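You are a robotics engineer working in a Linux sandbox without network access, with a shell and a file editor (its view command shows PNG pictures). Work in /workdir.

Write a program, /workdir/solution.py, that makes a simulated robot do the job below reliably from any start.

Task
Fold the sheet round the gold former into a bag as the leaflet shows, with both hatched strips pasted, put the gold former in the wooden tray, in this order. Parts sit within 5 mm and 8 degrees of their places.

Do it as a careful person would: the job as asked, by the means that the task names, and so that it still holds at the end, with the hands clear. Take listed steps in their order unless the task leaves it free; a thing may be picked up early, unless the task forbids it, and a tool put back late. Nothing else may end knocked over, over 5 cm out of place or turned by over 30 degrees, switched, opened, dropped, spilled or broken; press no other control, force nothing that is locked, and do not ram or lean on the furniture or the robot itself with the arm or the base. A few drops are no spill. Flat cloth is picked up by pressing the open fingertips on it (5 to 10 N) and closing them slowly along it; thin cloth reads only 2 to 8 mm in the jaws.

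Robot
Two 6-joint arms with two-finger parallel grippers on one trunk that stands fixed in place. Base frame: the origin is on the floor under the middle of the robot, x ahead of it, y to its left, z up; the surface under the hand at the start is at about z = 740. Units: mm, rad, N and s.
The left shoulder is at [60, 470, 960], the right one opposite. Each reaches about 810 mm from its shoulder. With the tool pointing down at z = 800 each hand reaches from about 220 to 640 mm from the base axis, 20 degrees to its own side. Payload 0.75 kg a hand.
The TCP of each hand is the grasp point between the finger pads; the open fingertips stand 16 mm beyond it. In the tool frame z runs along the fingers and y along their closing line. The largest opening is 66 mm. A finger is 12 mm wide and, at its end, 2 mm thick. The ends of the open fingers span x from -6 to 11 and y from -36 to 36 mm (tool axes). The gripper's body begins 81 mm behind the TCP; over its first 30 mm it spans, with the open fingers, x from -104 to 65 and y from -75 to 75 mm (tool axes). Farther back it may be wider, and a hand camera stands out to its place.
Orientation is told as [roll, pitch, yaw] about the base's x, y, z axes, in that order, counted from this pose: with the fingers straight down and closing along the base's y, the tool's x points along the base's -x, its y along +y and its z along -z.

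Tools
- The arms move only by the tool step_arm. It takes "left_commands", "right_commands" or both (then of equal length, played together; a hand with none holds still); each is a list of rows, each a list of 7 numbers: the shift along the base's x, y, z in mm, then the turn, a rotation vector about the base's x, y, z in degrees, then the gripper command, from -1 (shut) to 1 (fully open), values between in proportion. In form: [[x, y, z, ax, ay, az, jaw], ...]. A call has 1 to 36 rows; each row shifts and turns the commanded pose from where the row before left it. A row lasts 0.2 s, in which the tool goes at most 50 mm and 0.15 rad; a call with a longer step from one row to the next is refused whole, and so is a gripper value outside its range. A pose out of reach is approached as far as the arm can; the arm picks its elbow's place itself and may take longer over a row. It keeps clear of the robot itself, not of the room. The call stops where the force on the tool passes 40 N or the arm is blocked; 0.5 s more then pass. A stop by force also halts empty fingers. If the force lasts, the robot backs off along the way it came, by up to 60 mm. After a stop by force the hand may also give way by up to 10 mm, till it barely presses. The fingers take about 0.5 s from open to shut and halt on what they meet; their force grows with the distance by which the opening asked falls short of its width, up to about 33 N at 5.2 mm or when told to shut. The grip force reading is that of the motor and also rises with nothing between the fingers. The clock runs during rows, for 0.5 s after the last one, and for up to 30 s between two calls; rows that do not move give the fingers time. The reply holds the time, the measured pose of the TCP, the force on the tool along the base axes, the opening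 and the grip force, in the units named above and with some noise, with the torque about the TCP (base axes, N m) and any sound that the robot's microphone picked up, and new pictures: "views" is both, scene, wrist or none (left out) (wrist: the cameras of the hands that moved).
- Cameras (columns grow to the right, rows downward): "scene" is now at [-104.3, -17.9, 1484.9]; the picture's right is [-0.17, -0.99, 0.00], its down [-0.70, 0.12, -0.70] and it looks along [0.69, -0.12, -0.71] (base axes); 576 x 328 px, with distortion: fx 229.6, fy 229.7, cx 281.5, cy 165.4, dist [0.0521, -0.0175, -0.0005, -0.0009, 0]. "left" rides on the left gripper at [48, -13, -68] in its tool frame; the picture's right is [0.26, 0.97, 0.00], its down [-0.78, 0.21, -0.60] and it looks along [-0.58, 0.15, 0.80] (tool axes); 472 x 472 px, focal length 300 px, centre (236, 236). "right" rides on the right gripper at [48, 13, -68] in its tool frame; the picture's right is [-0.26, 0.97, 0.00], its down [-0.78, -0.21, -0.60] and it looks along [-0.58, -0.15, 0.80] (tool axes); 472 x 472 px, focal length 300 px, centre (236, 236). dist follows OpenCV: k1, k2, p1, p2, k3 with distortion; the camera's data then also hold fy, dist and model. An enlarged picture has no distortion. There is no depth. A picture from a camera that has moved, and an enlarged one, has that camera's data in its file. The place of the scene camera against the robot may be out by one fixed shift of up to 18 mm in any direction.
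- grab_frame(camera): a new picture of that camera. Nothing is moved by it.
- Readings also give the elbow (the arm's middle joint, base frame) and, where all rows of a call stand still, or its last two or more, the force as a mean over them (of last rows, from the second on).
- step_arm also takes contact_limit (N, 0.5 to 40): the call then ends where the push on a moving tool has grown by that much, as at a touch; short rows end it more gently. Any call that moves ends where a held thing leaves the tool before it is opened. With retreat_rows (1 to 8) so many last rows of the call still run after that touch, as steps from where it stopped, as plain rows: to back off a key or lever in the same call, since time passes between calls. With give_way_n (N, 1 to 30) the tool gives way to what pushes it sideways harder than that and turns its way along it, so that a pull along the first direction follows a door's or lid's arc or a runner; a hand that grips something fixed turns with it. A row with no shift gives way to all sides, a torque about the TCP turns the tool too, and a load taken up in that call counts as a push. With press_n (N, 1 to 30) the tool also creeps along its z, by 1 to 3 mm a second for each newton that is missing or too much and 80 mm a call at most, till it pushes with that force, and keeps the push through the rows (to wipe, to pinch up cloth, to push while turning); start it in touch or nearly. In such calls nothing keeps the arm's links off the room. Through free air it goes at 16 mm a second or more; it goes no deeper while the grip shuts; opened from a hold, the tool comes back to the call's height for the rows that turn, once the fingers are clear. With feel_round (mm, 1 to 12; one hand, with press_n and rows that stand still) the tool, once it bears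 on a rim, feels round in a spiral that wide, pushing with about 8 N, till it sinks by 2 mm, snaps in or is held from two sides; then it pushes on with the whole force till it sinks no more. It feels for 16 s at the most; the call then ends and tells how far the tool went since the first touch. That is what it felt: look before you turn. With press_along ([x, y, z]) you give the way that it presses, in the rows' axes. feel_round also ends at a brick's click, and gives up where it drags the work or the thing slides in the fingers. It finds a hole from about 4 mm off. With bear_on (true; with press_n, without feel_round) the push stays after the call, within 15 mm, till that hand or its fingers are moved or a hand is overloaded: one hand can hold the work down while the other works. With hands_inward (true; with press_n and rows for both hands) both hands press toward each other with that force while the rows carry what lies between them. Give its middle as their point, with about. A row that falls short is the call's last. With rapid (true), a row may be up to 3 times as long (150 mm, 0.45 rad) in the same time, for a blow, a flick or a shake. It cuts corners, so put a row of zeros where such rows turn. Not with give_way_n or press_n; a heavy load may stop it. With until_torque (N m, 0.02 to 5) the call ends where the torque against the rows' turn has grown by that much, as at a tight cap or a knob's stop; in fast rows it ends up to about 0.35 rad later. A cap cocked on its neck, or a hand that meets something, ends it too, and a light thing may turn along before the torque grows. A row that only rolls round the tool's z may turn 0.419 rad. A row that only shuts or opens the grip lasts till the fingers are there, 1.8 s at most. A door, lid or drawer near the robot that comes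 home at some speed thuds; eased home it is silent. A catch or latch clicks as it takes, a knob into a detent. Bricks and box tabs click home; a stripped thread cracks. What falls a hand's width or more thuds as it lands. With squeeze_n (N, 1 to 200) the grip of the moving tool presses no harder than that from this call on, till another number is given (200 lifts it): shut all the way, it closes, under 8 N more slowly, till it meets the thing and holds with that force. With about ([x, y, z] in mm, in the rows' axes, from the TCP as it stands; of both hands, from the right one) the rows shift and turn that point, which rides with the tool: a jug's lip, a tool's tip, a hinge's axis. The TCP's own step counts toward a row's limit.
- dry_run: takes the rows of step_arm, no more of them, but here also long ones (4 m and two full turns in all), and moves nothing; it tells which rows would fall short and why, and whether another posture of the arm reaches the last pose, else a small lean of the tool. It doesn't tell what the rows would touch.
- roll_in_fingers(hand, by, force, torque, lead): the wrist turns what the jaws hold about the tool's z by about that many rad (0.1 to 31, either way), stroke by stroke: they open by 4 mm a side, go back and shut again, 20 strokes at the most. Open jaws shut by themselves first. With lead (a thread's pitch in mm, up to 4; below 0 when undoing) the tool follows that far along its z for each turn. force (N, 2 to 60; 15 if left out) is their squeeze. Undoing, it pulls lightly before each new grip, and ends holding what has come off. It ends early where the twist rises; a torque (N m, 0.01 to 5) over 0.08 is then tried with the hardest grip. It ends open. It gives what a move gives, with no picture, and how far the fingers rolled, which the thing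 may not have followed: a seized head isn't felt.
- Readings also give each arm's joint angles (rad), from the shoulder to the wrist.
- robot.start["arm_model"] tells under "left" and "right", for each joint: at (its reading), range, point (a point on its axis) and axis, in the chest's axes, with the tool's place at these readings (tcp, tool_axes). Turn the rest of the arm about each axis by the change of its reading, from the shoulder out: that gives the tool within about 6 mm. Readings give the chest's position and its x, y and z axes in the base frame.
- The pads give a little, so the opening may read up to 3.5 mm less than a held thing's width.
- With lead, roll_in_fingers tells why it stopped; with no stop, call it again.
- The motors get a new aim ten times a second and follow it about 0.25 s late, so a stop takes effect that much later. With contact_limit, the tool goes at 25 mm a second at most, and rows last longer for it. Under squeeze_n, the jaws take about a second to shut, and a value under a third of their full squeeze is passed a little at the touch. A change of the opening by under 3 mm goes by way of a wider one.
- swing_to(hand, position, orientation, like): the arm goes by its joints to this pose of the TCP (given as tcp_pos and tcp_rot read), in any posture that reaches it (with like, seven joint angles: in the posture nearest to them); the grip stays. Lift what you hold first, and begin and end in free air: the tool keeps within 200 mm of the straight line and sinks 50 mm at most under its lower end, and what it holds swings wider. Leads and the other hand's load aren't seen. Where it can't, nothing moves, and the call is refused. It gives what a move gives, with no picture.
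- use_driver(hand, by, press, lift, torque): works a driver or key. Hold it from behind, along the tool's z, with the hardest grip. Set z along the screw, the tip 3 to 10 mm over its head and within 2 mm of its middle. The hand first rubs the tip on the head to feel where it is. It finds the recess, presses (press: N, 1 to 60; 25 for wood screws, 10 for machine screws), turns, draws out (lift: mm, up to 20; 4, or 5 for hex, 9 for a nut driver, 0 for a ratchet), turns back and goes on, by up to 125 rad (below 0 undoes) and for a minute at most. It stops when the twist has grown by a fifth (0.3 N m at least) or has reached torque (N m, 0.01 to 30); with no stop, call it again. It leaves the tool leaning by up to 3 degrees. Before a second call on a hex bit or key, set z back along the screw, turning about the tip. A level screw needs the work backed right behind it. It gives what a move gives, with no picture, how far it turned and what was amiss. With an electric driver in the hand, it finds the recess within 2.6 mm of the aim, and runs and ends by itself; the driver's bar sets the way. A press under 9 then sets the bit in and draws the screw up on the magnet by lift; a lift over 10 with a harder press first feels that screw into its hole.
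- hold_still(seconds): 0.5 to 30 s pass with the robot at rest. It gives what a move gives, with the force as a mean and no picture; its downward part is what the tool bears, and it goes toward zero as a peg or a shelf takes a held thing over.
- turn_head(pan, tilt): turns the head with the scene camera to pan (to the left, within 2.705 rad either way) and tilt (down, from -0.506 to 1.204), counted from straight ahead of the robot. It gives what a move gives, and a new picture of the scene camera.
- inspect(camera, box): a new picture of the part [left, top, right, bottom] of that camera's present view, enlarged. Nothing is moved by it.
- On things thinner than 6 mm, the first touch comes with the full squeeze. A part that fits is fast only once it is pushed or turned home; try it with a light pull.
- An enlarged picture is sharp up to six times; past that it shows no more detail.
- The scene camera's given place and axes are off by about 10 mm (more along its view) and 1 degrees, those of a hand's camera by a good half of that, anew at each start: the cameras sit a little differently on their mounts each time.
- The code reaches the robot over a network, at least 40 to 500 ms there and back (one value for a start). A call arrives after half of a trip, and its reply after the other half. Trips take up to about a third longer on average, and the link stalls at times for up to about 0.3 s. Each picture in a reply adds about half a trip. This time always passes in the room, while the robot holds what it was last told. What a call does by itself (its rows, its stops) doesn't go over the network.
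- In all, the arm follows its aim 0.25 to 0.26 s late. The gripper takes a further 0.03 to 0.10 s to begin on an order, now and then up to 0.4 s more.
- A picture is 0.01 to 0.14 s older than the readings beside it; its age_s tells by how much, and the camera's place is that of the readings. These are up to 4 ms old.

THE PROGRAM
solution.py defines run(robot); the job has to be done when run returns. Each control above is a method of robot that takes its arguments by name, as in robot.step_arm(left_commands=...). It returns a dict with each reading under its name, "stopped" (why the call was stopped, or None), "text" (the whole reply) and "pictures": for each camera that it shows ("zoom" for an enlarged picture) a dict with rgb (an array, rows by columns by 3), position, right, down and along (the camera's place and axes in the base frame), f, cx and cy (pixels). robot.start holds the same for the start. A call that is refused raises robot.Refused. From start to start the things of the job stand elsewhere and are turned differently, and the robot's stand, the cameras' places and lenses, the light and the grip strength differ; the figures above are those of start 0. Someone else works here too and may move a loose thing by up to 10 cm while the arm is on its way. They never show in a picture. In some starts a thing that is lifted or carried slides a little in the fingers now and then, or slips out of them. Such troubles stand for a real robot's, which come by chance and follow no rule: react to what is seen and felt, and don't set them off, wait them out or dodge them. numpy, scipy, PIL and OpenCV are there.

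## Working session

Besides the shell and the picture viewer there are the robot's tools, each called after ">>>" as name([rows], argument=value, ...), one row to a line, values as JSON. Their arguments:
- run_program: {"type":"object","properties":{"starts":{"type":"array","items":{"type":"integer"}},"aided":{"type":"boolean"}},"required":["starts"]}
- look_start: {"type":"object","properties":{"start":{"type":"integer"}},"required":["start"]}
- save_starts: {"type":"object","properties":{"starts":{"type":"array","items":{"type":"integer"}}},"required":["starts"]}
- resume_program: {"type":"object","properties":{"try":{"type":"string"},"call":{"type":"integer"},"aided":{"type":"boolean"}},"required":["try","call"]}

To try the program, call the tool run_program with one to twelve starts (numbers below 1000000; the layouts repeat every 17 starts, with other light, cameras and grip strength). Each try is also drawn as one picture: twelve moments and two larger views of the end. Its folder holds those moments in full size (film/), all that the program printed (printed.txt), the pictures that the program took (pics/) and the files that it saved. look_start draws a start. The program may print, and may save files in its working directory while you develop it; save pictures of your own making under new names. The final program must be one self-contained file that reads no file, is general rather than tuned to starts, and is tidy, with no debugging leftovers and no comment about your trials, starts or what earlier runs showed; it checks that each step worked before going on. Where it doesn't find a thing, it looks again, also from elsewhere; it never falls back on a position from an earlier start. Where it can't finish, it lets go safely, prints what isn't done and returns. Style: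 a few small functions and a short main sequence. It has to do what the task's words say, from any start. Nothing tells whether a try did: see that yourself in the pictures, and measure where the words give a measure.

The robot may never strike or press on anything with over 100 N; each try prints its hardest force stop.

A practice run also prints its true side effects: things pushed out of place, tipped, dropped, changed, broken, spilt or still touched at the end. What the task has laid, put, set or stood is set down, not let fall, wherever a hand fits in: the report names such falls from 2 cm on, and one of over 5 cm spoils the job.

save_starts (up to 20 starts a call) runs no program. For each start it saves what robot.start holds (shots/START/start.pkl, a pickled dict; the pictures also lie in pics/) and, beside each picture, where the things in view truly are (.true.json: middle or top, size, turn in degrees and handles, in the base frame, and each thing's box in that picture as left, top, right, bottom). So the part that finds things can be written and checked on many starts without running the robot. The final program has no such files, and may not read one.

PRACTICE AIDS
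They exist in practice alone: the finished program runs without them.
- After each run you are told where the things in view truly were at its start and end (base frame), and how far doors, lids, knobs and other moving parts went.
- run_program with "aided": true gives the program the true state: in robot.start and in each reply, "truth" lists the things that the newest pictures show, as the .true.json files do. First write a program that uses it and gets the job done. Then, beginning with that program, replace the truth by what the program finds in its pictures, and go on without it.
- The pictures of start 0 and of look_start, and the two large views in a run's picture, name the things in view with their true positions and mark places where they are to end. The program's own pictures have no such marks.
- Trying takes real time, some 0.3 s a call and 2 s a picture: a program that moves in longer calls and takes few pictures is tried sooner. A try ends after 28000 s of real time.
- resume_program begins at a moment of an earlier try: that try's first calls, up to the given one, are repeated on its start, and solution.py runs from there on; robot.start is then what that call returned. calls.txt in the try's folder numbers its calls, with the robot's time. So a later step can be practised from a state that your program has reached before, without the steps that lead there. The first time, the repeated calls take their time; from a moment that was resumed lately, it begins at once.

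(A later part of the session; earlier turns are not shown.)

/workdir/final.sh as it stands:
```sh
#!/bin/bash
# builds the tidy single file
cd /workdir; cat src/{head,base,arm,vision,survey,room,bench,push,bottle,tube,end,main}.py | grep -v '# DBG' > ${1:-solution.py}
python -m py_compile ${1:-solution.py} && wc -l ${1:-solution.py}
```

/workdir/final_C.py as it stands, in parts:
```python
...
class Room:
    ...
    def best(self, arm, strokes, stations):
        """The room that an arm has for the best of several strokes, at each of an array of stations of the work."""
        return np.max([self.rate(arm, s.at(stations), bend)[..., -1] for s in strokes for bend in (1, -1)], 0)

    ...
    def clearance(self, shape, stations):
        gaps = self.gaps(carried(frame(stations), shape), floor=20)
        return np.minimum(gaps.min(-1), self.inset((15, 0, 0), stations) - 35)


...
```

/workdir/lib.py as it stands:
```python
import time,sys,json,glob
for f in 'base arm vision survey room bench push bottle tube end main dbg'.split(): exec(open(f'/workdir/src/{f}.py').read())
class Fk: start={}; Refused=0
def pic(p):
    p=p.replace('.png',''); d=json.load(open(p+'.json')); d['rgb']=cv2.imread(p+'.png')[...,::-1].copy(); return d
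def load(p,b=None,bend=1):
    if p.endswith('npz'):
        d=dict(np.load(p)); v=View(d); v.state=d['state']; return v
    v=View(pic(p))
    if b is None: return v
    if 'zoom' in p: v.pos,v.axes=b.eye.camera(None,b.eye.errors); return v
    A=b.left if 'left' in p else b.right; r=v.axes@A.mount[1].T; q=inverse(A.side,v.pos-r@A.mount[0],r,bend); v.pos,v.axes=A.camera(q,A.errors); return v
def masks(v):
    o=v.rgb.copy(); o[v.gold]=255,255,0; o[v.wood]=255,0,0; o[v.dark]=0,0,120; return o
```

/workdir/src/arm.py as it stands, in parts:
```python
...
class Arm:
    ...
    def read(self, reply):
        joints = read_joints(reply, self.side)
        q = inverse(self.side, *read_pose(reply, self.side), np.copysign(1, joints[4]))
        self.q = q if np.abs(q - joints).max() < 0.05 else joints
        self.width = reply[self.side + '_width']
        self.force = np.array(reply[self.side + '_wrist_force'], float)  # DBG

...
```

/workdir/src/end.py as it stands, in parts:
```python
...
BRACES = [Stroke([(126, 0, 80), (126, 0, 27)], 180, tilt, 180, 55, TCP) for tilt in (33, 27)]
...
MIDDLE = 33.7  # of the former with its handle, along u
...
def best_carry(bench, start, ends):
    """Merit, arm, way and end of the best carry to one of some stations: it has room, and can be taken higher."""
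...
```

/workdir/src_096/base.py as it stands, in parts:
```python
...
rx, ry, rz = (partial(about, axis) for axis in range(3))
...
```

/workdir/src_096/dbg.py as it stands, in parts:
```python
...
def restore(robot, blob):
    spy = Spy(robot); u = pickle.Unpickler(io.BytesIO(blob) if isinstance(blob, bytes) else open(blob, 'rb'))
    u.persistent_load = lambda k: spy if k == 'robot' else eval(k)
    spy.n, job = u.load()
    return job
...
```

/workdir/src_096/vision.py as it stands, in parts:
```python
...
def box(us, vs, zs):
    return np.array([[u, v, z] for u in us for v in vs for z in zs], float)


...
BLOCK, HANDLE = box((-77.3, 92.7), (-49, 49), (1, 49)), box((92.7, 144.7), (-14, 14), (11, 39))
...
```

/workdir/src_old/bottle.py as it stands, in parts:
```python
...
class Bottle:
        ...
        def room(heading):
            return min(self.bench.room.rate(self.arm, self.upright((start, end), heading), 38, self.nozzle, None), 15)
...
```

>>> resume_program(try="099_start1024", call=348, aided=true)

```text
start 1024: the program ran to its end; ended at 869 s after 40 calls; force stops 0; side effects: none; picture: runs/100_start1024/film.png
truly, at the start (base frame, mm): white scored sheet middle [348.0, 166.0, 740.0], turned -94.0 degrees; gold former middle [381.0, 163.0, 765.0], turned -94.0 degrees; tray top [399.0, -83.0, 745.0], turned -95.0 degrees; white scored sheet right back flap middle [340.0, 37.0, 760.0], turned to 6.4 degrees (shut 90.0, open 0.0); wooden tray middle [399.0, -83.0, 750.0], turned -95.0 degrees; paste bottle middle [430.0, 430.0, 821.0], turned -90.0 degrees; white scored sheet right point flap middle [243.0, 45.0, 759.0], turned to -0.0 degrees (shut 90.0, open 0.0); white scored sheet right side flap middle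 [344.0, 91.0, 746.0], turned to 11.4 degrees (shut 90.0, open 0.0); white scored sheet right tuck flap middle [251.0, 97.0, 746.0], turned to -0.0 degrees (shut 90.0, open 0.0); white scored sheet bottom flap middle [245.0, 173.0, 748.0], turned to 19.9 degrees (shut 90.0, open 0.0); white scored sheet left back flap middle [357.0, 293.0, 760.0], turned to 6.4 degrees (shut 90.0, open 0.0); white scored sheet left side flap middle [354.0, 240.0, 745.0], turned to 11.4 degrees (shut 90.0, open 0.0); white scored sheet left point flap middle [261.0, 298.0, 759.0], turned to -0.0 degrees (shut 90.0, open 0.0); white scored sheet left tuck flap middle [261.0, 246.0, 745.0], turned to -0.0 degrees (shut 90.0, open 0.0); leaflet middle [764.0, 250.0, 873.0], turned -101.0 degrees
truly, at the end (base frame, mm): white scored sheet middle [292.0, 294.0, 740.0], turned -148.0 degrees; gold former middle [406.0, -87.0, 769.0], turned 84.0 degrees; paste bottle middle [430.0, 430.0, 821.0], turned -89.0 degrees; white scored sheet left back flap middle [308.0, 303.0, 790.0], turned to 90.1 degrees (shut 90.0, open 0.0); white scored sheet left side flap middle [335.0, 319.0, 766.0], turned to 90.7 degrees (shut 90.0, open 0.0); white scored sheet right back flap middle [276.0, 283.0, 791.0], turned to 89.9 degrees (shut 90.0, open 0.0); white scored sheet right side flap middle [251.0, 266.0, 766.0], turned to 90.9 degrees (shut 90.0, open 0.0)
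truly, parts that move: white scored sheet right back flap turns from 90 (shut) to 0 (open) degrees: 6.4 at the start, 4.4 to 90.3 on the way, 89.9 at the end; white scored sheet right point flap turns from 90 (shut) to 0 (open) degrees: -0 at the start, -0 to 90.6 on the way, 90 at the end; white scored sheet right side flap turns from 90 (shut) to 0 (open) degrees: 11.4 at the start, 5.9 to 91 on the way, 90.9 at the end; white scored sheet right tuck flap turns from 90 (shut) to 0 (open) degrees: -0 at the start, -0 to 89.9 on the way, 89.2 at the end; white scored sheet bottom flap turns from 90 (shut) to 0 (open) degrees: 19.9 at the start, 15.4 to 90.5 on the way, 90.5 at the end; white scored sheet left back flap turns from 90 (shut) to 0 (open) degrees: 6.4 at the start, 6.4 to 90.2 on the way, 90.1 at the end; white scored sheet left side flap turns from 90 (shut) to 0 (open) degrees: 11.4 at the start, 11.4 to 91.8 on the way, 90.7 at the end; white scored sheet left point flap turns from 90 (shut) to 0 (open) degrees: -0 at the start, -0 to 90.6 on the way, 90 at the end
The bag is done
```

```bash
cd /workdir; grep 'hang\|confirm\|amiss' runs/100_start1024/log.txt | cut -c1-120; cat > t.py <<'E'
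exec(open('lib.py').read())
import builtins; P=builtins.print
b=restore(Fk,'runs/099_start1024/k148.pkl'); tray=b.room.tray
ends = [np.r_[tray[:2] - MIDDLE * rz(yaw)[:2, 0], yaw] for yaw in (tray[YAW] + np.pi, tray[YAW])]
for former in np.array([[394.9,104.2,np.radians(-42.1)],[382,142,-1.05],[382,135,-1.0],[390,150,-1.13]]):
    t=time.time(); stops = former + box((0, -50, 50), (-30, 0, -70, 25), (0, -0.4, 0.4, -0.8, 0.8))
    shape = np.vstack([box(np.linspace(-77, 93, 6), (-49, 49), (1,)), HANDLE])
    s=next((s for s in stops[b.room.clearance(shape, stops) > 8] if best_carry(b, former, [s])[0] > 0 and best_carry(b, s, ends)[0] > 4),None)
    P(former,'brace',b.room.best(b.right,BRACES,former[None]),'stay',best_carry(b,former,[former])[0],s if s is None else s-former,round(time.time()-t,1))
E
python t.py
```

```text
   confirm 1.0 105 [ 0.1  0.  -0. ]
   confirm 0.99 104 [-0.7 -0.5 -0.3]
   hang 0 2 14224 36 (5, 32.0) [443.9  30.5 797. ]
   hang 0 0 14378 67 (5, 62.0) [414.8  -3.  827.9]
   hang 4 -2 14294 87 (5, 86.0) [389.7 -34.3 851. ]
   hang 0 0 14171 101 (5, 96.0) [362.5 -54.4 861.3]
   hang 0 3 13008 93 (1, 91.0) [343.9 -66.9 854.2]
   hang 0 5 7969 68 (1, 68.0) [330.2 -74.7 830.2]
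   hang 0 5 6850 39 (1, 38.0) [325.2 -79.6 801.2]
   tray amiss 2.5745990062047836e-05
   confirm 0.92 86 [ 8.6 -1.2 -0.4]
[394.9 104.2  -0.7] brace [-99.] stay 6.5 [-50.  -30.    0.8] 3.9
[382.  142.   -1.1] brace [-99.] stay 6.5 [ 0.  25.  -0.4] 8.9
[382. 135.  -1.] brace [-99.] stay 6.5 [ 0.  25.  -0.4] 6.7
[390.  150.   -1.1] brace [-99.] stay 6.5 [ 0.   0.  -0.4] 3.4
```

```bash
cd /workdir && ./final.sh && python unused.py solution.py; awk 'length>120' solution.py; grep -n 'DBG\|tell(\|show(\|truth' solution.py; cp solution.py final_D.py; rm -rf src_101; cp -r src src_101
```

```text
1976 solution.py
def run 1969
undefined []
```

>>> run_program(starts=[233,234,235,236,237,238])

```text
start 233: the program ran to its end; ended at 759 s after 318 calls; force stops 0; side effects: none; picture: runs/101_start233/film.png
truly, at the start (base frame, mm): white scored sheet middle [371.0, 152.0, 740.0], turned 145.0 degrees; gold former middle [352.0, 125.0, 765.0], turned 145.0 degrees; tray top [521.0, -205.0, 745.0], turned -91.0 degrees; paste bottle middle [430.0, 380.0, 821.0], turned -90.0 degrees; white scored sheet right point flap middle [322.0, 304.0, 759.0], turned to -0.0 degrees (shut 90.0, open 0.0); white scored sheet bottom flap middle [430.0, 236.0, 748.0], turned to 19.9 degrees (shut 90.0, open 0.0); white scored sheet right tuck flap middle [362.0, 271.0, 746.0], turned to -0.0 degrees (shut 90.0, open 0.0); white scored sheet left tuck flap middle [485.0, 185.0, 745.0], turned to -0.0 degrees (shut 90.0, open 0.0); wooden tray middle [521.0, -205.0, 750.0], turned -91.0 degrees; white scored sheet left point flap middle [529.0, 158.0, 759.0], turned to -0.0 degrees (shut 90.0, open 0.0); white scored sheet right back flap middle [264.0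, 226.0, 760.0], turned to 6.4 degrees (shut 90.0, open 0.0); white scored sheet right side flap middle [309.0, 194.0, 746.0], turned to 11.4 degrees (shut 90.0, open 0.0); white scored sheet left back flap middle [475.0, 78.0, 760.0], turned to 6.4 degrees (shut 90.0, open 0.0); white scored sheet left side flap middle [431.0, 108.0, 745.0], turned to 11.4 degrees (shut 90.0, open 0.0); leaflet middle [756.0, 195.0, 873.0], turned -100.0 degrees
truly, at the end (base frame, mm): white scored sheet middle [346.0, 216.0, 740.0], turned -177.0 degrees; gold former middle [525.0, -205.0, 769.0], turned 89.0 degrees; paste bottle middle [430.0, 379.0, 821.0], turned -91.0 degrees; white scored sheet left point flap middle [363.0, 297.0, 774.0], turned to 88.8 degrees (shut 90.0, open 0.0); white scored sheet right point flap middle [321.0, 295.0, 776.0], turned to 88.8 degrees (shut 90.0, open 0.0); white scored sheet left tuck flap middle [378.0, 296.0, 765.0], turned to 88.7 degrees (shut 90.0, open 0.0); white scored sheet bottom flap middle [342.0, 297.0, 763.0], turned to 88.9 degrees (shut 90.0, open 0.0); white scored sheet right tuck flap middle [306.0, 293.0, 766.0], turned to 88.7 degrees (shut 90.0, open 0.0); white scored sheet left back flap middle [364.0, 215.0, 790.0], turned to 89.2 degrees (shut 90.0, open 0.0); white scored sheet right back flap middle [327.0, 214.0, 791.0], turned to 90.8 degrees (shut 90.0, open 0.0); white scored sheet right side flap middle [296.0, 212.0, 766.0], turned to 90.1 degrees (shut 90.0, open 0.0)
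truly, parts that move: white scored sheet right point flap turns from 90 (shut) to 0 (open) degrees: -0 at the start, -0 to 90.6 on the way, 88.8 at the end; white scored sheet bottom flap turns from 90 (shut) to 0 (open) degrees: 19.9 at the start, 16.4 to 89 on the way, 88.9 at the end; white scored sheet right tuck flap turns from 90 (shut) to 0 (open) degrees: -0 at the start, -0 to 89.8 on the way, 88.7 at the end; white scored sheet left tuck flap turns from 90 (shut) to 0 (open) degrees: -0 at the start, -0 to 89.8 on the way, 88.7 at the end; white scored sheet left point flap turns from 90 (shut) to 0 (open) degrees: -0 at the start, -0 to 90.6 on the way, 88.8 at the end; white scored sheet right back flap turns from 90 (shut) to 0 (open) degrees: 6.4 at the start, 5.8 to 90.9 on the way, 90.8 at the end; white scored sheet right side flap turns from 90 (shut) to 0 (open) degrees: 11.4 at the start, 10.5 to 90.4 on the way, 90.1 at the end; white scored sheet left back flap turns from 90 (shut) to 0 (open) degrees: 6.4 at the start, 6.4 to 89.2 on the way, 89.2 at the end
The bag is folded and pasted, and the former lies in the tray.

start 234: the program ran to its end; ended at 716 s after 273 calls; force stops 0; side effects: none; picture: runs/101_start234/film.png
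truly, at the start (base frame, mm): white scored sheet middle [439.0, 254.0, 740.0], turned 119.0 degrees; gold former middle [409.0, 238.0, 765.0], turned 119.0 degrees; tray top [399.0, -35.0, 745.0], turned -98.0 degrees; paste bottle middle [380.0, 530.0, 821.0], turned -90.0 degrees; wooden tray middle [399.0, -35.0, 750.0], turned -98.0 degrees; white scored sheet right back flap middle [375.0, 367.0, 760.0], turned to 6.4 degrees (shut 90.0, open 0.0); white scored sheet right side flap middle [401.0, 320.0, 746.0], turned to 11.4 degrees (shut 90.0, open 0.0); white scored sheet right point flap middle [461.0, 412.0, 759.0], turned to -0.0 degrees (shut 90.0, open 0.0); white scored sheet right tuck flap middle [483.0, 365.0, 746.0], turned to -0.0 degrees (shut 90.0, open 0.0); white scored sheet left back flap middle [499.0, 142.0, 760.0], turned to 6.4 degrees (shut 90.0, open 0.0); white scored sheet left side flap middle [473.0, 188.0, 745.0], turned to 11.4 degrees (shut 90.0, open 0.0); white scored sheet bottom flap middle [528.0, 304.0, 748.0], turned to 19.9 degrees (shut 90.0, open 0.0); white scored sheet left tuck flap middle [555.0, 234.0, 745.0], turned to -0.0 degrees (shut 90.0, open 0.0)
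truly, at the end (base frame, mm): white scored sheet middle [435.0, 201.0, 740.0], turned 177.0 degrees; gold former middle [433.0, 168.0, 765.0], turned 177.0 degrees; tray top [399.0, -35.0, 745.0], turned -98.0 degrees; paste bottle middle [319.0, 579.0, 786.0], turned -150.0 degrees; white scored sheet right point flap middle [417.0, 286.0, 776.0], turned to 77.7 degrees (shut 90.0, open 0.0); white scored sheet left point flap middle [459.0, 285.0, 775.0], turned to 73.9 degrees (shut 90.0, open 0.0); white scored sheet bottom flap middle [440.0, 304.0, 748.0], turned to 19.7 degrees (shut 90.0, open 0.0); white scored sheet right back flap middle [415.0, 201.0, 791.0], turned to 90.5 degrees (shut 90.0, open 0.0); white scored sheet left back flap middle [453.0, 199.0, 790.0], turned to 89.5 degrees (shut 90.0, open 0.0); white scored sheet right side flap middle [385.0, 202.0, 766.0], turned to 90.4 degrees (shut 90.0, open 0.0); leaflet middle [728.0, 348.0, 873.0], turned -88.0 degrees
truly, parts that move: white scored sheet right back flap turns from 90 (shut) to 0 (open) degrees: 6.4 at the start, 5.4 to 90.9 on the way, 90.5 at the end; white scored sheet right side flap turns from 90 (shut) to 0 (open) degrees: 11.4 at the start, 9.3 to 90.4 on the way, 90.4 at the end; white scored sheet right point flap turns from 90 (shut) to 0 (open) degrees: -0 at the start, -0 to 90.5 on the way, 77.7 at the end; white scored sheet right tuck flap turns from 90 (shut) to 0 (open) degrees: -0 at the start, -0 to 89.8 on the way, 83.9 at the end; white scored sheet left back flap turns from 90 (shut) to 0 (open) degrees: 6.4 at the start, 6.4 to 89.5 on the way, 89.5 at the end; white scored sheet left side flap turns from 90 (shut) to 0 (open) degrees: 11.4 at the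 start, 11.4 to 91.7 on the way, 91.3 at the end; white scored sheet bottom flap turns from 90 (shut) to 0 (open) degrees: 19.9 at the start, 19.7 to 19.9 on the way, 19.7 at the end; white scored sheet left tuck flap turns from 90 (shut) to 0 (open) degrees: -0 at the start, -0 to 89.8 on the way, 81.8 at the end
Trouble while pasting and closing the bottom: the paste bottle is not in the hand
Trouble while pasting and closing the bottom: the paste bottle is not to be seen
Trouble while pasting and closing the bottom: the paste bottle is not to be seen
Trouble while pasting and closing the bottom: the paste bottle is not to be seen
Not done: pasting and closing the bottom, taking the bag off the former, putting the former in the tray

start 235: the program ran to its end; ended at 801 s after 315 calls; force stops 0; side effects: none; picture: runs/101_start235/film.png
truly, at the start (base frame, mm): white scored sheet middle [437.0, 225.0, 740.0], turned 77.0 degrees; gold former middle [404.0, 233.0, 765.0], turned 77.0 degrees; tray top [435.0, -137.0, 745.0], turned -74.0 degrees; paste bottle middle [380.0, 480.0, 821.0], turned -90.0 degrees; white scored sheet right back flap middle [464.0, 352.0, 760.0], turned to 6.4 degrees (shut 90.0, open 0.0); white scored sheet right side flap middle [452.0, 299.0, 746.0], turned to 11.4 degrees (shut 90.0, open 0.0); white scored sheet left back flap middle [409.0, 101.0, 760.0], turned to 6.4 degrees (shut 90.0, open 0.0); white scored sheet right point flap middle [558.0, 329.0, 759.0], turned to -0.0 degrees (shut 90.0, open 0.0); wooden tray middle [435.0, -137.0, 750.0], turned -74.0 degrees; white scored sheet right tuck flap middle [544.0, 279.0, 746.0], turned to -0.0 degrees (shut 90.0, open 0.0); white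 scored sheet left side flap middle [420.0, 153.0, 745.0], turned to 11.4 degrees (shut 90.0, open 0.0); white scored sheet bottom flap middle [537.0, 203.0, 748.0], turned to 19.9 degrees (shut 90.0, open 0.0); white scored sheet left point flap middle [504.0, 82.0, 759.0], turned to -0.0 degrees (shut 90.0, open 0.0); white scored sheet left tuck flap middle [511.0, 133.0, 745.0], turned to -0.0 degrees (shut 90.0, open 0.0); leaflet middle [702.0, 257.0, 873.0], turned -77.0 degrees
truly, at the end (base frame, mm): white scored sheet middle [413.0, 262.0, 740.0], turned 165.0 degrees; gold former middle [436.0, -135.0, 769.0], turned 106.0 degrees; tray top [435.0, -137.0, 745.0], turned -74.0 degrees; paste bottle middle [381.0, 482.0, 821.0], turned -92.0 degrees; white scored sheet right point flap middle [413.0, 345.0, 776.0], turned to 89.2 degrees (shut 90.0, open 0.0); white scored sheet right tuck flap middle [398.0, 348.0, 766.0], turned to 88.9 degrees (shut 90.0, open 0.0); white scored sheet left point flap middle [454.0, 334.0, 774.0], turned to 89.3 degrees (shut 90.0, open 0.0); white scored sheet bottom flap middle [434.0, 341.0, 763.0], turned to 89.9 degrees (shut 90.0, open 0.0); white scored sheet left tuck flap middle [468.0, 329.0, 765.0], turned to 88.9 degrees (shut 90.0, open 0.0); white scored sheet right back flap middle [395.0, 266.0, 791.0], turned to 89.6 degrees (shut 90.0, open 0.0); white scored sheet left back flap middle [431.0, 256.0, 790.0], turned to 90.4 degrees (shut 90.0, open 0.0); white scored sheet right side flap middle [365.0, 273.0, 766.0], turned to 91.2 degrees (shut 90.0, open 0.0); white scored sheet left side flap middle [461.0, 248.0, 766.0], turned to 90.4 degrees (shut 90.0, open 0.0)
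truly, parts that move: white scored sheet right back flap turns from 90 (shut) to 0 (open) degrees: 6.4 at the start, 6.2 to 89.8 on the way, 89.6 at the end; white scored sheet right side flap turns from 90 (shut) to 0 (open) degrees: 11.4 at the start, 10.3 to 91.3 on the way, 91.2 at the end; white scored sheet left back flap turns from 90 (shut) to 0 (open) degrees: 6.4 at the start, 6.4 to 90.5 on the way, 90.4 at the end; white scored sheet right point flap turns from 90 (shut) to 0 (open) degrees: -0 at the start, -0 to 90.6 on the way, 89.2 at the end; white scored sheet right tuck flap turns from 90 (shut) to 0 (open) degrees: -0 at the start, -0 to 89.8 on the way, 88.9 at the end; white scored sheet left side flap turns from 90 (shut) to 0 (open) degrees: 11.4 at the start, 11.4 to 90.5 on the way, 90.4 at the end; white scored sheet bottom flap turns from 90 (shut) to 0 (open) degrees: 19.9 at the start, 16.5 to 89.9 on the way, 89.9 at the end; white scored sheet left point flap turns from 90 (shut) to 0 (open) degrees: -0 at the start, -0 to 90.6 on the way, 89.3 at the end
The bag is folded and pasted, and the former lies in the tray.

start 236: the program ran to its end; ended at 731 s after 320 calls; force stops 0; side effects: none; picture: runs/101_start236/film.png
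truly, at the start (base frame, mm): white scored sheet middle [380.0, 83.0, 740.0], turned -27.0 degrees; gold former middle [395.0, 113.0, 765.0], turned -27.0 degrees; tray top [490.0, -237.0, 745.0], turned -79.0 degrees; wooden tray middle [490.0, -237.0, 750.0], turned -79.0 degrees; white scored sheet right point flap middle [449.0, -60.0, 759.0], turned to -0.0 degrees (shut 90.0, open 0.0); white scored sheet right tuck flap middle [405.0, -33.0, 746.0], turned to -0.0 degrees (shut 90.0, open 0.0); white scored sheet left back flap middle [267.0, 143.0, 760.0], turned to 6.4 degrees (shut 90.0, open 0.0); white scored sheet left point flap middle [224.0, 56.0, 759.0], turned to -0.0 degrees (shut 90.0, open 0.0); white scored sheet bottom flap middle [333.0, -8.0, 748.0], turned to 19.9 degrees (shut 90.0, open 0.0); white scored sheet left side flap middle [314.0, 119.0, 745.0], turned to 11.4 degrees (shut 90.0, open 0.0); white scored sheet left tuck flap middle [272.0, 36.0, 745.0], turned to -0.0 degrees (shut 90.0, open 0.0); white scored sheet right back flap middle [495.0, 25.0, 760.0], turned to 6.4 degrees (shut 90.0, open 0.0); white scored sheet right side flap middle [447.0, 50.0, 746.0], turned to 11.4 degrees (shut 90.0, open 0.0); paste bottle middle [430.0, 380.0, 821.0], turned -90.0 degrees
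truly, at the end (base frame, mm): white scored sheet middle [361.0, 199.0, 740.0], turned -164.0 degrees; gold former middle [493.0, -234.0, 769.0], turned 102.0 degrees; paste bottle middle [432.0, 381.0, 821.0], turned -91.0 degrees; white scored sheet left point flap middle [358.0, 281.0, 774.0], turned to 90.1 degrees (shut 90.0, open 0.0); white scored sheet left tuck flap middle [373.0, 285.0, 765.0], turned to 89.4 degrees (shut 90.0, open 0.0); white scored sheet right point flap middle [318.0, 269.0, 776.0], turned to 90.1 degrees (shut 90.0, open 0.0); white scored sheet bottom flap middle [338.0, 277.0, 763.0], turned to 90.5 degrees (shut 90.0, open 0.0); white scored sheet right tuck flap middle [304.0, 264.0, 766.0], turned to 89.4 degrees (shut 90.0, open 0.0); white scored sheet left back flap middle [379.0, 203.0, 790.0], turned to 89.2 degrees (shut 90.0, open 0.0); white scored sheet right back flap middle [343.0, 192.0, 791.0], turned to 90.8 degrees (shut 90.0, open 0.0); wooden tray middle [490.0, -237.0, 750.0], turned -79.0 degrees; white scored sheet right side flap middle [313.0, 183.0, 766.0], turned to 90.1 degrees (shut 90.0, open 0.0)
truly, parts that move: white scored sheet right point flap turns from 90 (shut) to 0 (open) degrees: -0 at the start, -0 to 90.5 on the way, 90.1 at the end; white scored sheet right tuck flap turns from 90 (shut) to 0 (open) degrees: -0 at the start, -0 to 89.8 on the way, 89.4 at the end; white scored sheet left back flap turns from 90 (shut) to 0 (open) degrees: 6.4 at the start, 6.4 to 89.2 on the way, 89.2 at the end; white scored sheet left point flap turns from 90 (shut) to 0 (open) degrees: -0 at the start, -0 to 90.6 on the way, 90.1 at the end; white scored sheet bottom flap turns from 90 (shut) to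 0 (open) degrees: 19.9 at the start, 16.4 to 90.5 on the way, 90.5 at the end; white scored sheet left side flap turns from 90 (shut) to 0 (open) degrees: 11.4 at the start, 11.4 to 91.7 on the way, 91.5 at the end; white scored sheet left tuck flap turns from 90 (shut) to 0 (open) degrees: -0 at the start, -0 to 89.9 on the way, 89.4 at the end; white scored sheet right back flap turns from 90 (shut) to 0 (open) degrees: 6.4 at the start, 5.5 to 90.9 on the way, 90.8 at the end
The bag is folded and pasted, and the former lies in the tray.

start 237: the program ran to its end; ended at 1179 s after 456 calls; force stops 0; side effects: none; picture: runs/101_start237/film.png
truly, at the start (base frame, mm): white scored sheet middle [377.0, 256.0, 740.0], turned -1.0 degrees; gold former middle [377.0, 290.0, 765.0], turned -1.0 degrees; tray top [358.0, -157.0, 745.0], turned -63.0 degrees; paste bottle middle [380.0, 480.0, 821.0], turned -90.0 degrees; white scored sheet left side flap middle [303.0, 258.0, 745.0], turned to 11.4 degrees (shut 90.0, open 0.0); white scored sheet left back flap middle [249.0, 259.0, 760.0], turned to 6.4 degrees (shut 90.0, open 0.0); white scored sheet right side flap middle [452.0, 257.0, 746.0], turned to 11.4 degrees (shut 90.0, open 0.0); white scored sheet right back flap middle [506.0, 256.0, 760.0], turned to 6.4 degrees (shut 90.0, open 0.0); white scored sheet left point flap middle [250.0, 162.0, 759.0], turned to -0.0 degrees (shut 90.0, open 0.0); wooden tray middle [358.0, -157.0, 750.0], turned -63.0 degrees; white scored sheet left tuck flap middle [302.0, 165.0, 745.0], turned to -0.0 degrees (shut 90.0, open 0.0); white scored sheet bottom flap middle [376.0, 154.0, 748.0], turned to 19.9 degrees (shut 90.0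, open 0.0); white scored sheet right tuck flap middle [451.0, 163.0, 746.0], turned to -0.0 degrees (shut 90.0, open 0.0); white scored sheet right point flap middle [504.0, 159.0, 759.0], turned to -0.0 degrees (shut 90.0, open 0.0); leaflet middle [675.0, 254.0, 873.0], turned -85.0 degrees
truly, at the end (base frame, mm): white scored sheet middle [341.0, 298.0, 740.0], turned -170.0 degrees; gold former middle [359.0, -157.0, 769.0], turned 117.0 degrees; paste bottle middle [381.0, 482.0, 821.0], turned -90.0 degrees; white scored sheet left point flap middle [348.0, 380.0, 774.0], turned to 89.5 degrees (shut 90.0, open 0.0); white scored sheet left tuck flap middle [363.0, 382.0, 765.0], turned to 89.0 degrees (shut 90.0, open 0.0); white scored sheet right point flap middle [306.0, 373.0, 776.0], turned to 89.9 degrees (shut 90.0, open 0.0); white scored sheet bottom flap middle [327.0, 378.0, 763.0], turned to 90.5 degrees (shut 90.0, open 0.0); white scored sheet left back flap middle [360.0, 300.0, 790.0], turned to 89.7 degrees (shut 90.0, open 0.0); white scored sheet right tuck flap middle [292.0, 369.0, 766.0], turned to 89.2 degrees (shut 90.0, open 0.0); white scored sheet right back flap middle [323.0, 293.0, 791.0], turned to 90.3 degrees (shut 90.0, open 0.0); white scored sheet right side flap middle [293.0, 288.0, 766.0], turned to 90.6 degrees (shut 90.0, open 0.0); leaflet middle [675.0, 254.0, 873.0], turned -85.0 degrees
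truly, parts that move: white scored sheet left side flap turns from 90 (shut) to 0 (open) degrees: 11.4 at the start, 11.4 to 91.5 on the way, 91.1 at the end; white scored sheet left back flap turns from 90 (shut) to 0 (open) degrees: 6.4 at the start, 6.4 to 89.7 on the way, 89.7 at the end; white scored sheet right side flap turns from 90 (shut) to 0 (open) degrees: 11.4 at the start, 10.5 to 90.6 on the way, 90.6 at the end; white scored sheet right back flap turns from 90 (shut) to 0 (open) degrees: 6.4 at the start, 5.4 to 90.5 on the way, 90.3 at the end; white scored sheet left point flap turns from 90 (shut) to 0 (open) degrees: -0 at the start, -0 to 90.5 on the way, 89.5 at the end; white scored sheet left tuck flap turns from 90 (shut) to 0 (open) degrees: -0 at the start, -0 to 89.8 on the way, 89 at the end; white scored sheet bottom flap turns from 90 (shut) to 0 (open) degrees: 19.9 at the start, 16.5 to 90.5 on the way, 90.5 at the end; white scored sheet right tuck flap turns from 90 (shut) to 0 (open) degrees: -0 at the start, -0 to 89.8 on the way, 89.2 at the end
Trouble while pasting the side strip: the work cannot be pushed to where the hands can get at it
The bag is folded and pasted, and the former lies in the tray.

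start 238: the program ran to its end; ended at 731 s after 315 calls; force stops 0; side effects: none; picture: runs/101_start238/film.png
truly, at the start (base frame, mm): white scored sheet middle [352.0, 237.0, 740.0], turned -88.0 degrees; gold former middle [386.0, 238.0, 765.0], turned -88.0 degrees; tray top [466.0, -188.0, 745.0], turned -100.0 degrees; paste bottle middle [430.0, 430.0, 821.0], turned -90.0 degrees; white scored sheet left back flap middle [348.0, 365.0, 760.0], turned to 6.4 degrees (shut 90.0, open 0.0); white scored sheet left point flap middle [252.0, 359.0, 759.0], turned to -0.0 degrees (shut 90.0, open 0.0); white scored sheet left side flap middle [351.0, 311.0, 745.0], turned to 11.4 degrees (shut 90.0, open 0.0); white scored sheet left tuck flap middle [257.0, 307.0, 745.0], turned to -0.0 degrees (shut 90.0, open 0.0); white scored sheet bottom flap middle [250.0, 233.0, 748.0], turned to 19.9 degrees (shut 90.0, open 0.0); white scored sheet right point flap middle [262.0, 105.0, 759.0], turned to -0.0 degrees (shut 90.0, open 0.0); white scored sheet right back flap middle [358.0, 107.0, 760.0], turned to 6.4 degrees (shut 90.0, open 0.0); white scored sheet right side flap middle [357.0, 162.0, 746.0], turned to 11.4 degrees (shut 90.0, open 0.0); white scored sheet right tuck flap middle [263.0, 158.0, 746.0], turned to -0.0 degrees (shut 90.0, open 0.0); wooden tray middle [466.0, -188.0, 750.0], turned -100.0 degrees
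truly, at the end (base frame, mm): white scored sheet middle [351.0, 268.0, 740.0], turned -171.0 degrees; gold former middle [469.0, -188.0, 769.0], turned 80.0 degrees; tray top [466.0, -188.0, 745.0], turned -100.0 degrees; paste bottle middle [432.0, 430.0, 821.0], turned -90.0 degrees; white scored sheet left point flap middle [359.0, 350.0, 774.0], turned to 90.2 degrees (shut 90.0, open 0.0); white scored sheet left tuck flap middle [374.0, 351.0, 765.0], turned to 89.5 degrees (shut 90.0, open 0.0); white scored sheet right point flap middle [318.0, 343.0, 776.0], turned to 90.2 degrees (shut 90.0, open 0.0); white scored sheet bottom flap middle [338.0, 348.0, 763.0], turned to 90.5 degrees (shut 90.0, open 0.0); white scored sheet right tuck flap middle [303.0, 340.0, 766.0], turned to 89.4 degrees (shut 90.0, open 0.0); white scored sheet left back flap middle [370.0, 270.0, 790.0], turned to 89.9 degrees (shut 90.0, open 0.0); white scored sheet right back flap middle [333.0, 264.0, 792.0], turned to 89.8 degrees (shut 90.0, open 0.0); white scored sheet right side flap middle [303.0, 258.0, 766.0], turned to 90.7 degrees (shut 90.0, open 0.0)
truly, parts that move: white scored sheet left back flap turns from 90 (shut) to 0 (open) degrees: 6.4 at the start, 6.4 to 89.9 on the way, 89.9 at the end; white scored sheet left point flap turns from 90 (shut) to 0 (open) degrees: -0 at the start, -0 to 90.6 on the way, 90.2 at the end; white scored sheet left side flap turns from 90 (shut) to 0 (open) degrees: 11.4 at the start, 11.4 to 91.7 on the way, 90.9 at the end; white scored sheet left tuck flap turns from 90 (shut) to 0 (open) degrees: -0 at the start, -0 to 89.9 on the way, 89.5 at the end; white scored sheet bottom flap turns from 90 (shut) to 0 (open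) degrees: 19.9 at the start, 13.8 to 90.5 on the way, 90.5 at the end; white scored sheet right point flap turns from 90 (shut) to 0 (open) degrees: -0 at the start, -0 to 90.6 on the way, 90.2 at the end; white scored sheet right back flap turns from 90 (shut) to 0 (open) degrees: 6.4 at the start, 4.2 to 90.6 on the way, 89.8 at the end; white scored sheet right side flap turns from 90 (shut) to 0 (open) degrees: 11.4 at the start, 5.8 to 90.8 on the way, 90.7 at the end
The bag is folded and pasted, and the former lies in the tray.
```

```bash
cd /workdir; sed -n 215,273p runs/101_start234/calls.txt | awk '{printf "%s:%s:%s ",$1,$2,substr($4,1,4)}'; echo; ls runs/101_start234/pics | grep png | tail -42 | tr '\n' ' '
```

```text
215:581.1:step 216:581.2:insp 217:581.6:insp 218:581.9:insp 219:582.2:insp 220:593.3:step 221:593.5:insp 222:596.2:step 223:598.1:step 224:599.5:step 225:599.7:insp 226:599.9:insp 227:605.5:step 228:605.6:grab 229:607.2:step 230:612.6:step 231:614.1:step 232:616.0:step 233:620.7:step 234:624.9:step 235:625.1:insp 236:625.5:insp 237:625.7:insp 238:626.1:insp 239:637.5:step 240:637.7:insp 241:640.6:step 242:642.4:step 243:643.8:step 244:645.8:step 245:647.3:step 246:647.5:insp 247:647.7:insp 248:653.3:step 249:653.5:grab 250:655.1:step 251:660.5:step 252:662.0:step 253:664.0:step 254:672.2:step 255:672.3:insp 256:672.7:insp 257:672.9:insp 258:673.3:insp 259:684.3:step 260:684.4:insp 261:687.2:step 262:689.1:step 263:690.5:step 264:690.7:insp 265:690.9:insp 266:696.5:step 267:696.6:grab 268:698.2:step 269:703.7:step 270:705.2:step 271:707.0:step 272:711.8:step 273:716.1:step 
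181_zoom.png 182_zoom.png 183_zoom.png 185_zoom.png 192_zoom.png 193_zoom.png 194_zoom.png 196_zoom.png 210_left.png 217_left.png 226_left.png 233_left.png 237_zoom.png 238_zoom.png 240_left.png 244_left.png 246_left.png 247_left.png 256_zoom.png 257_zoom.png 258_zoom.png 259_zoom.png 261_zoom.png 266_zoom.png 267_zoom.png 269_left.png 276_zoom.png 277_zoom.png 278_zoom.png 279_zoom.png 282_zoom.png 288_zoom.png 289_zoom.png 291_left.png 298_zoom.png 299_zoom.png 300_zoom.png 301_zoom.png 303_zoom.png 307_zoom.png 308_zoom.png 310_left.png 
```

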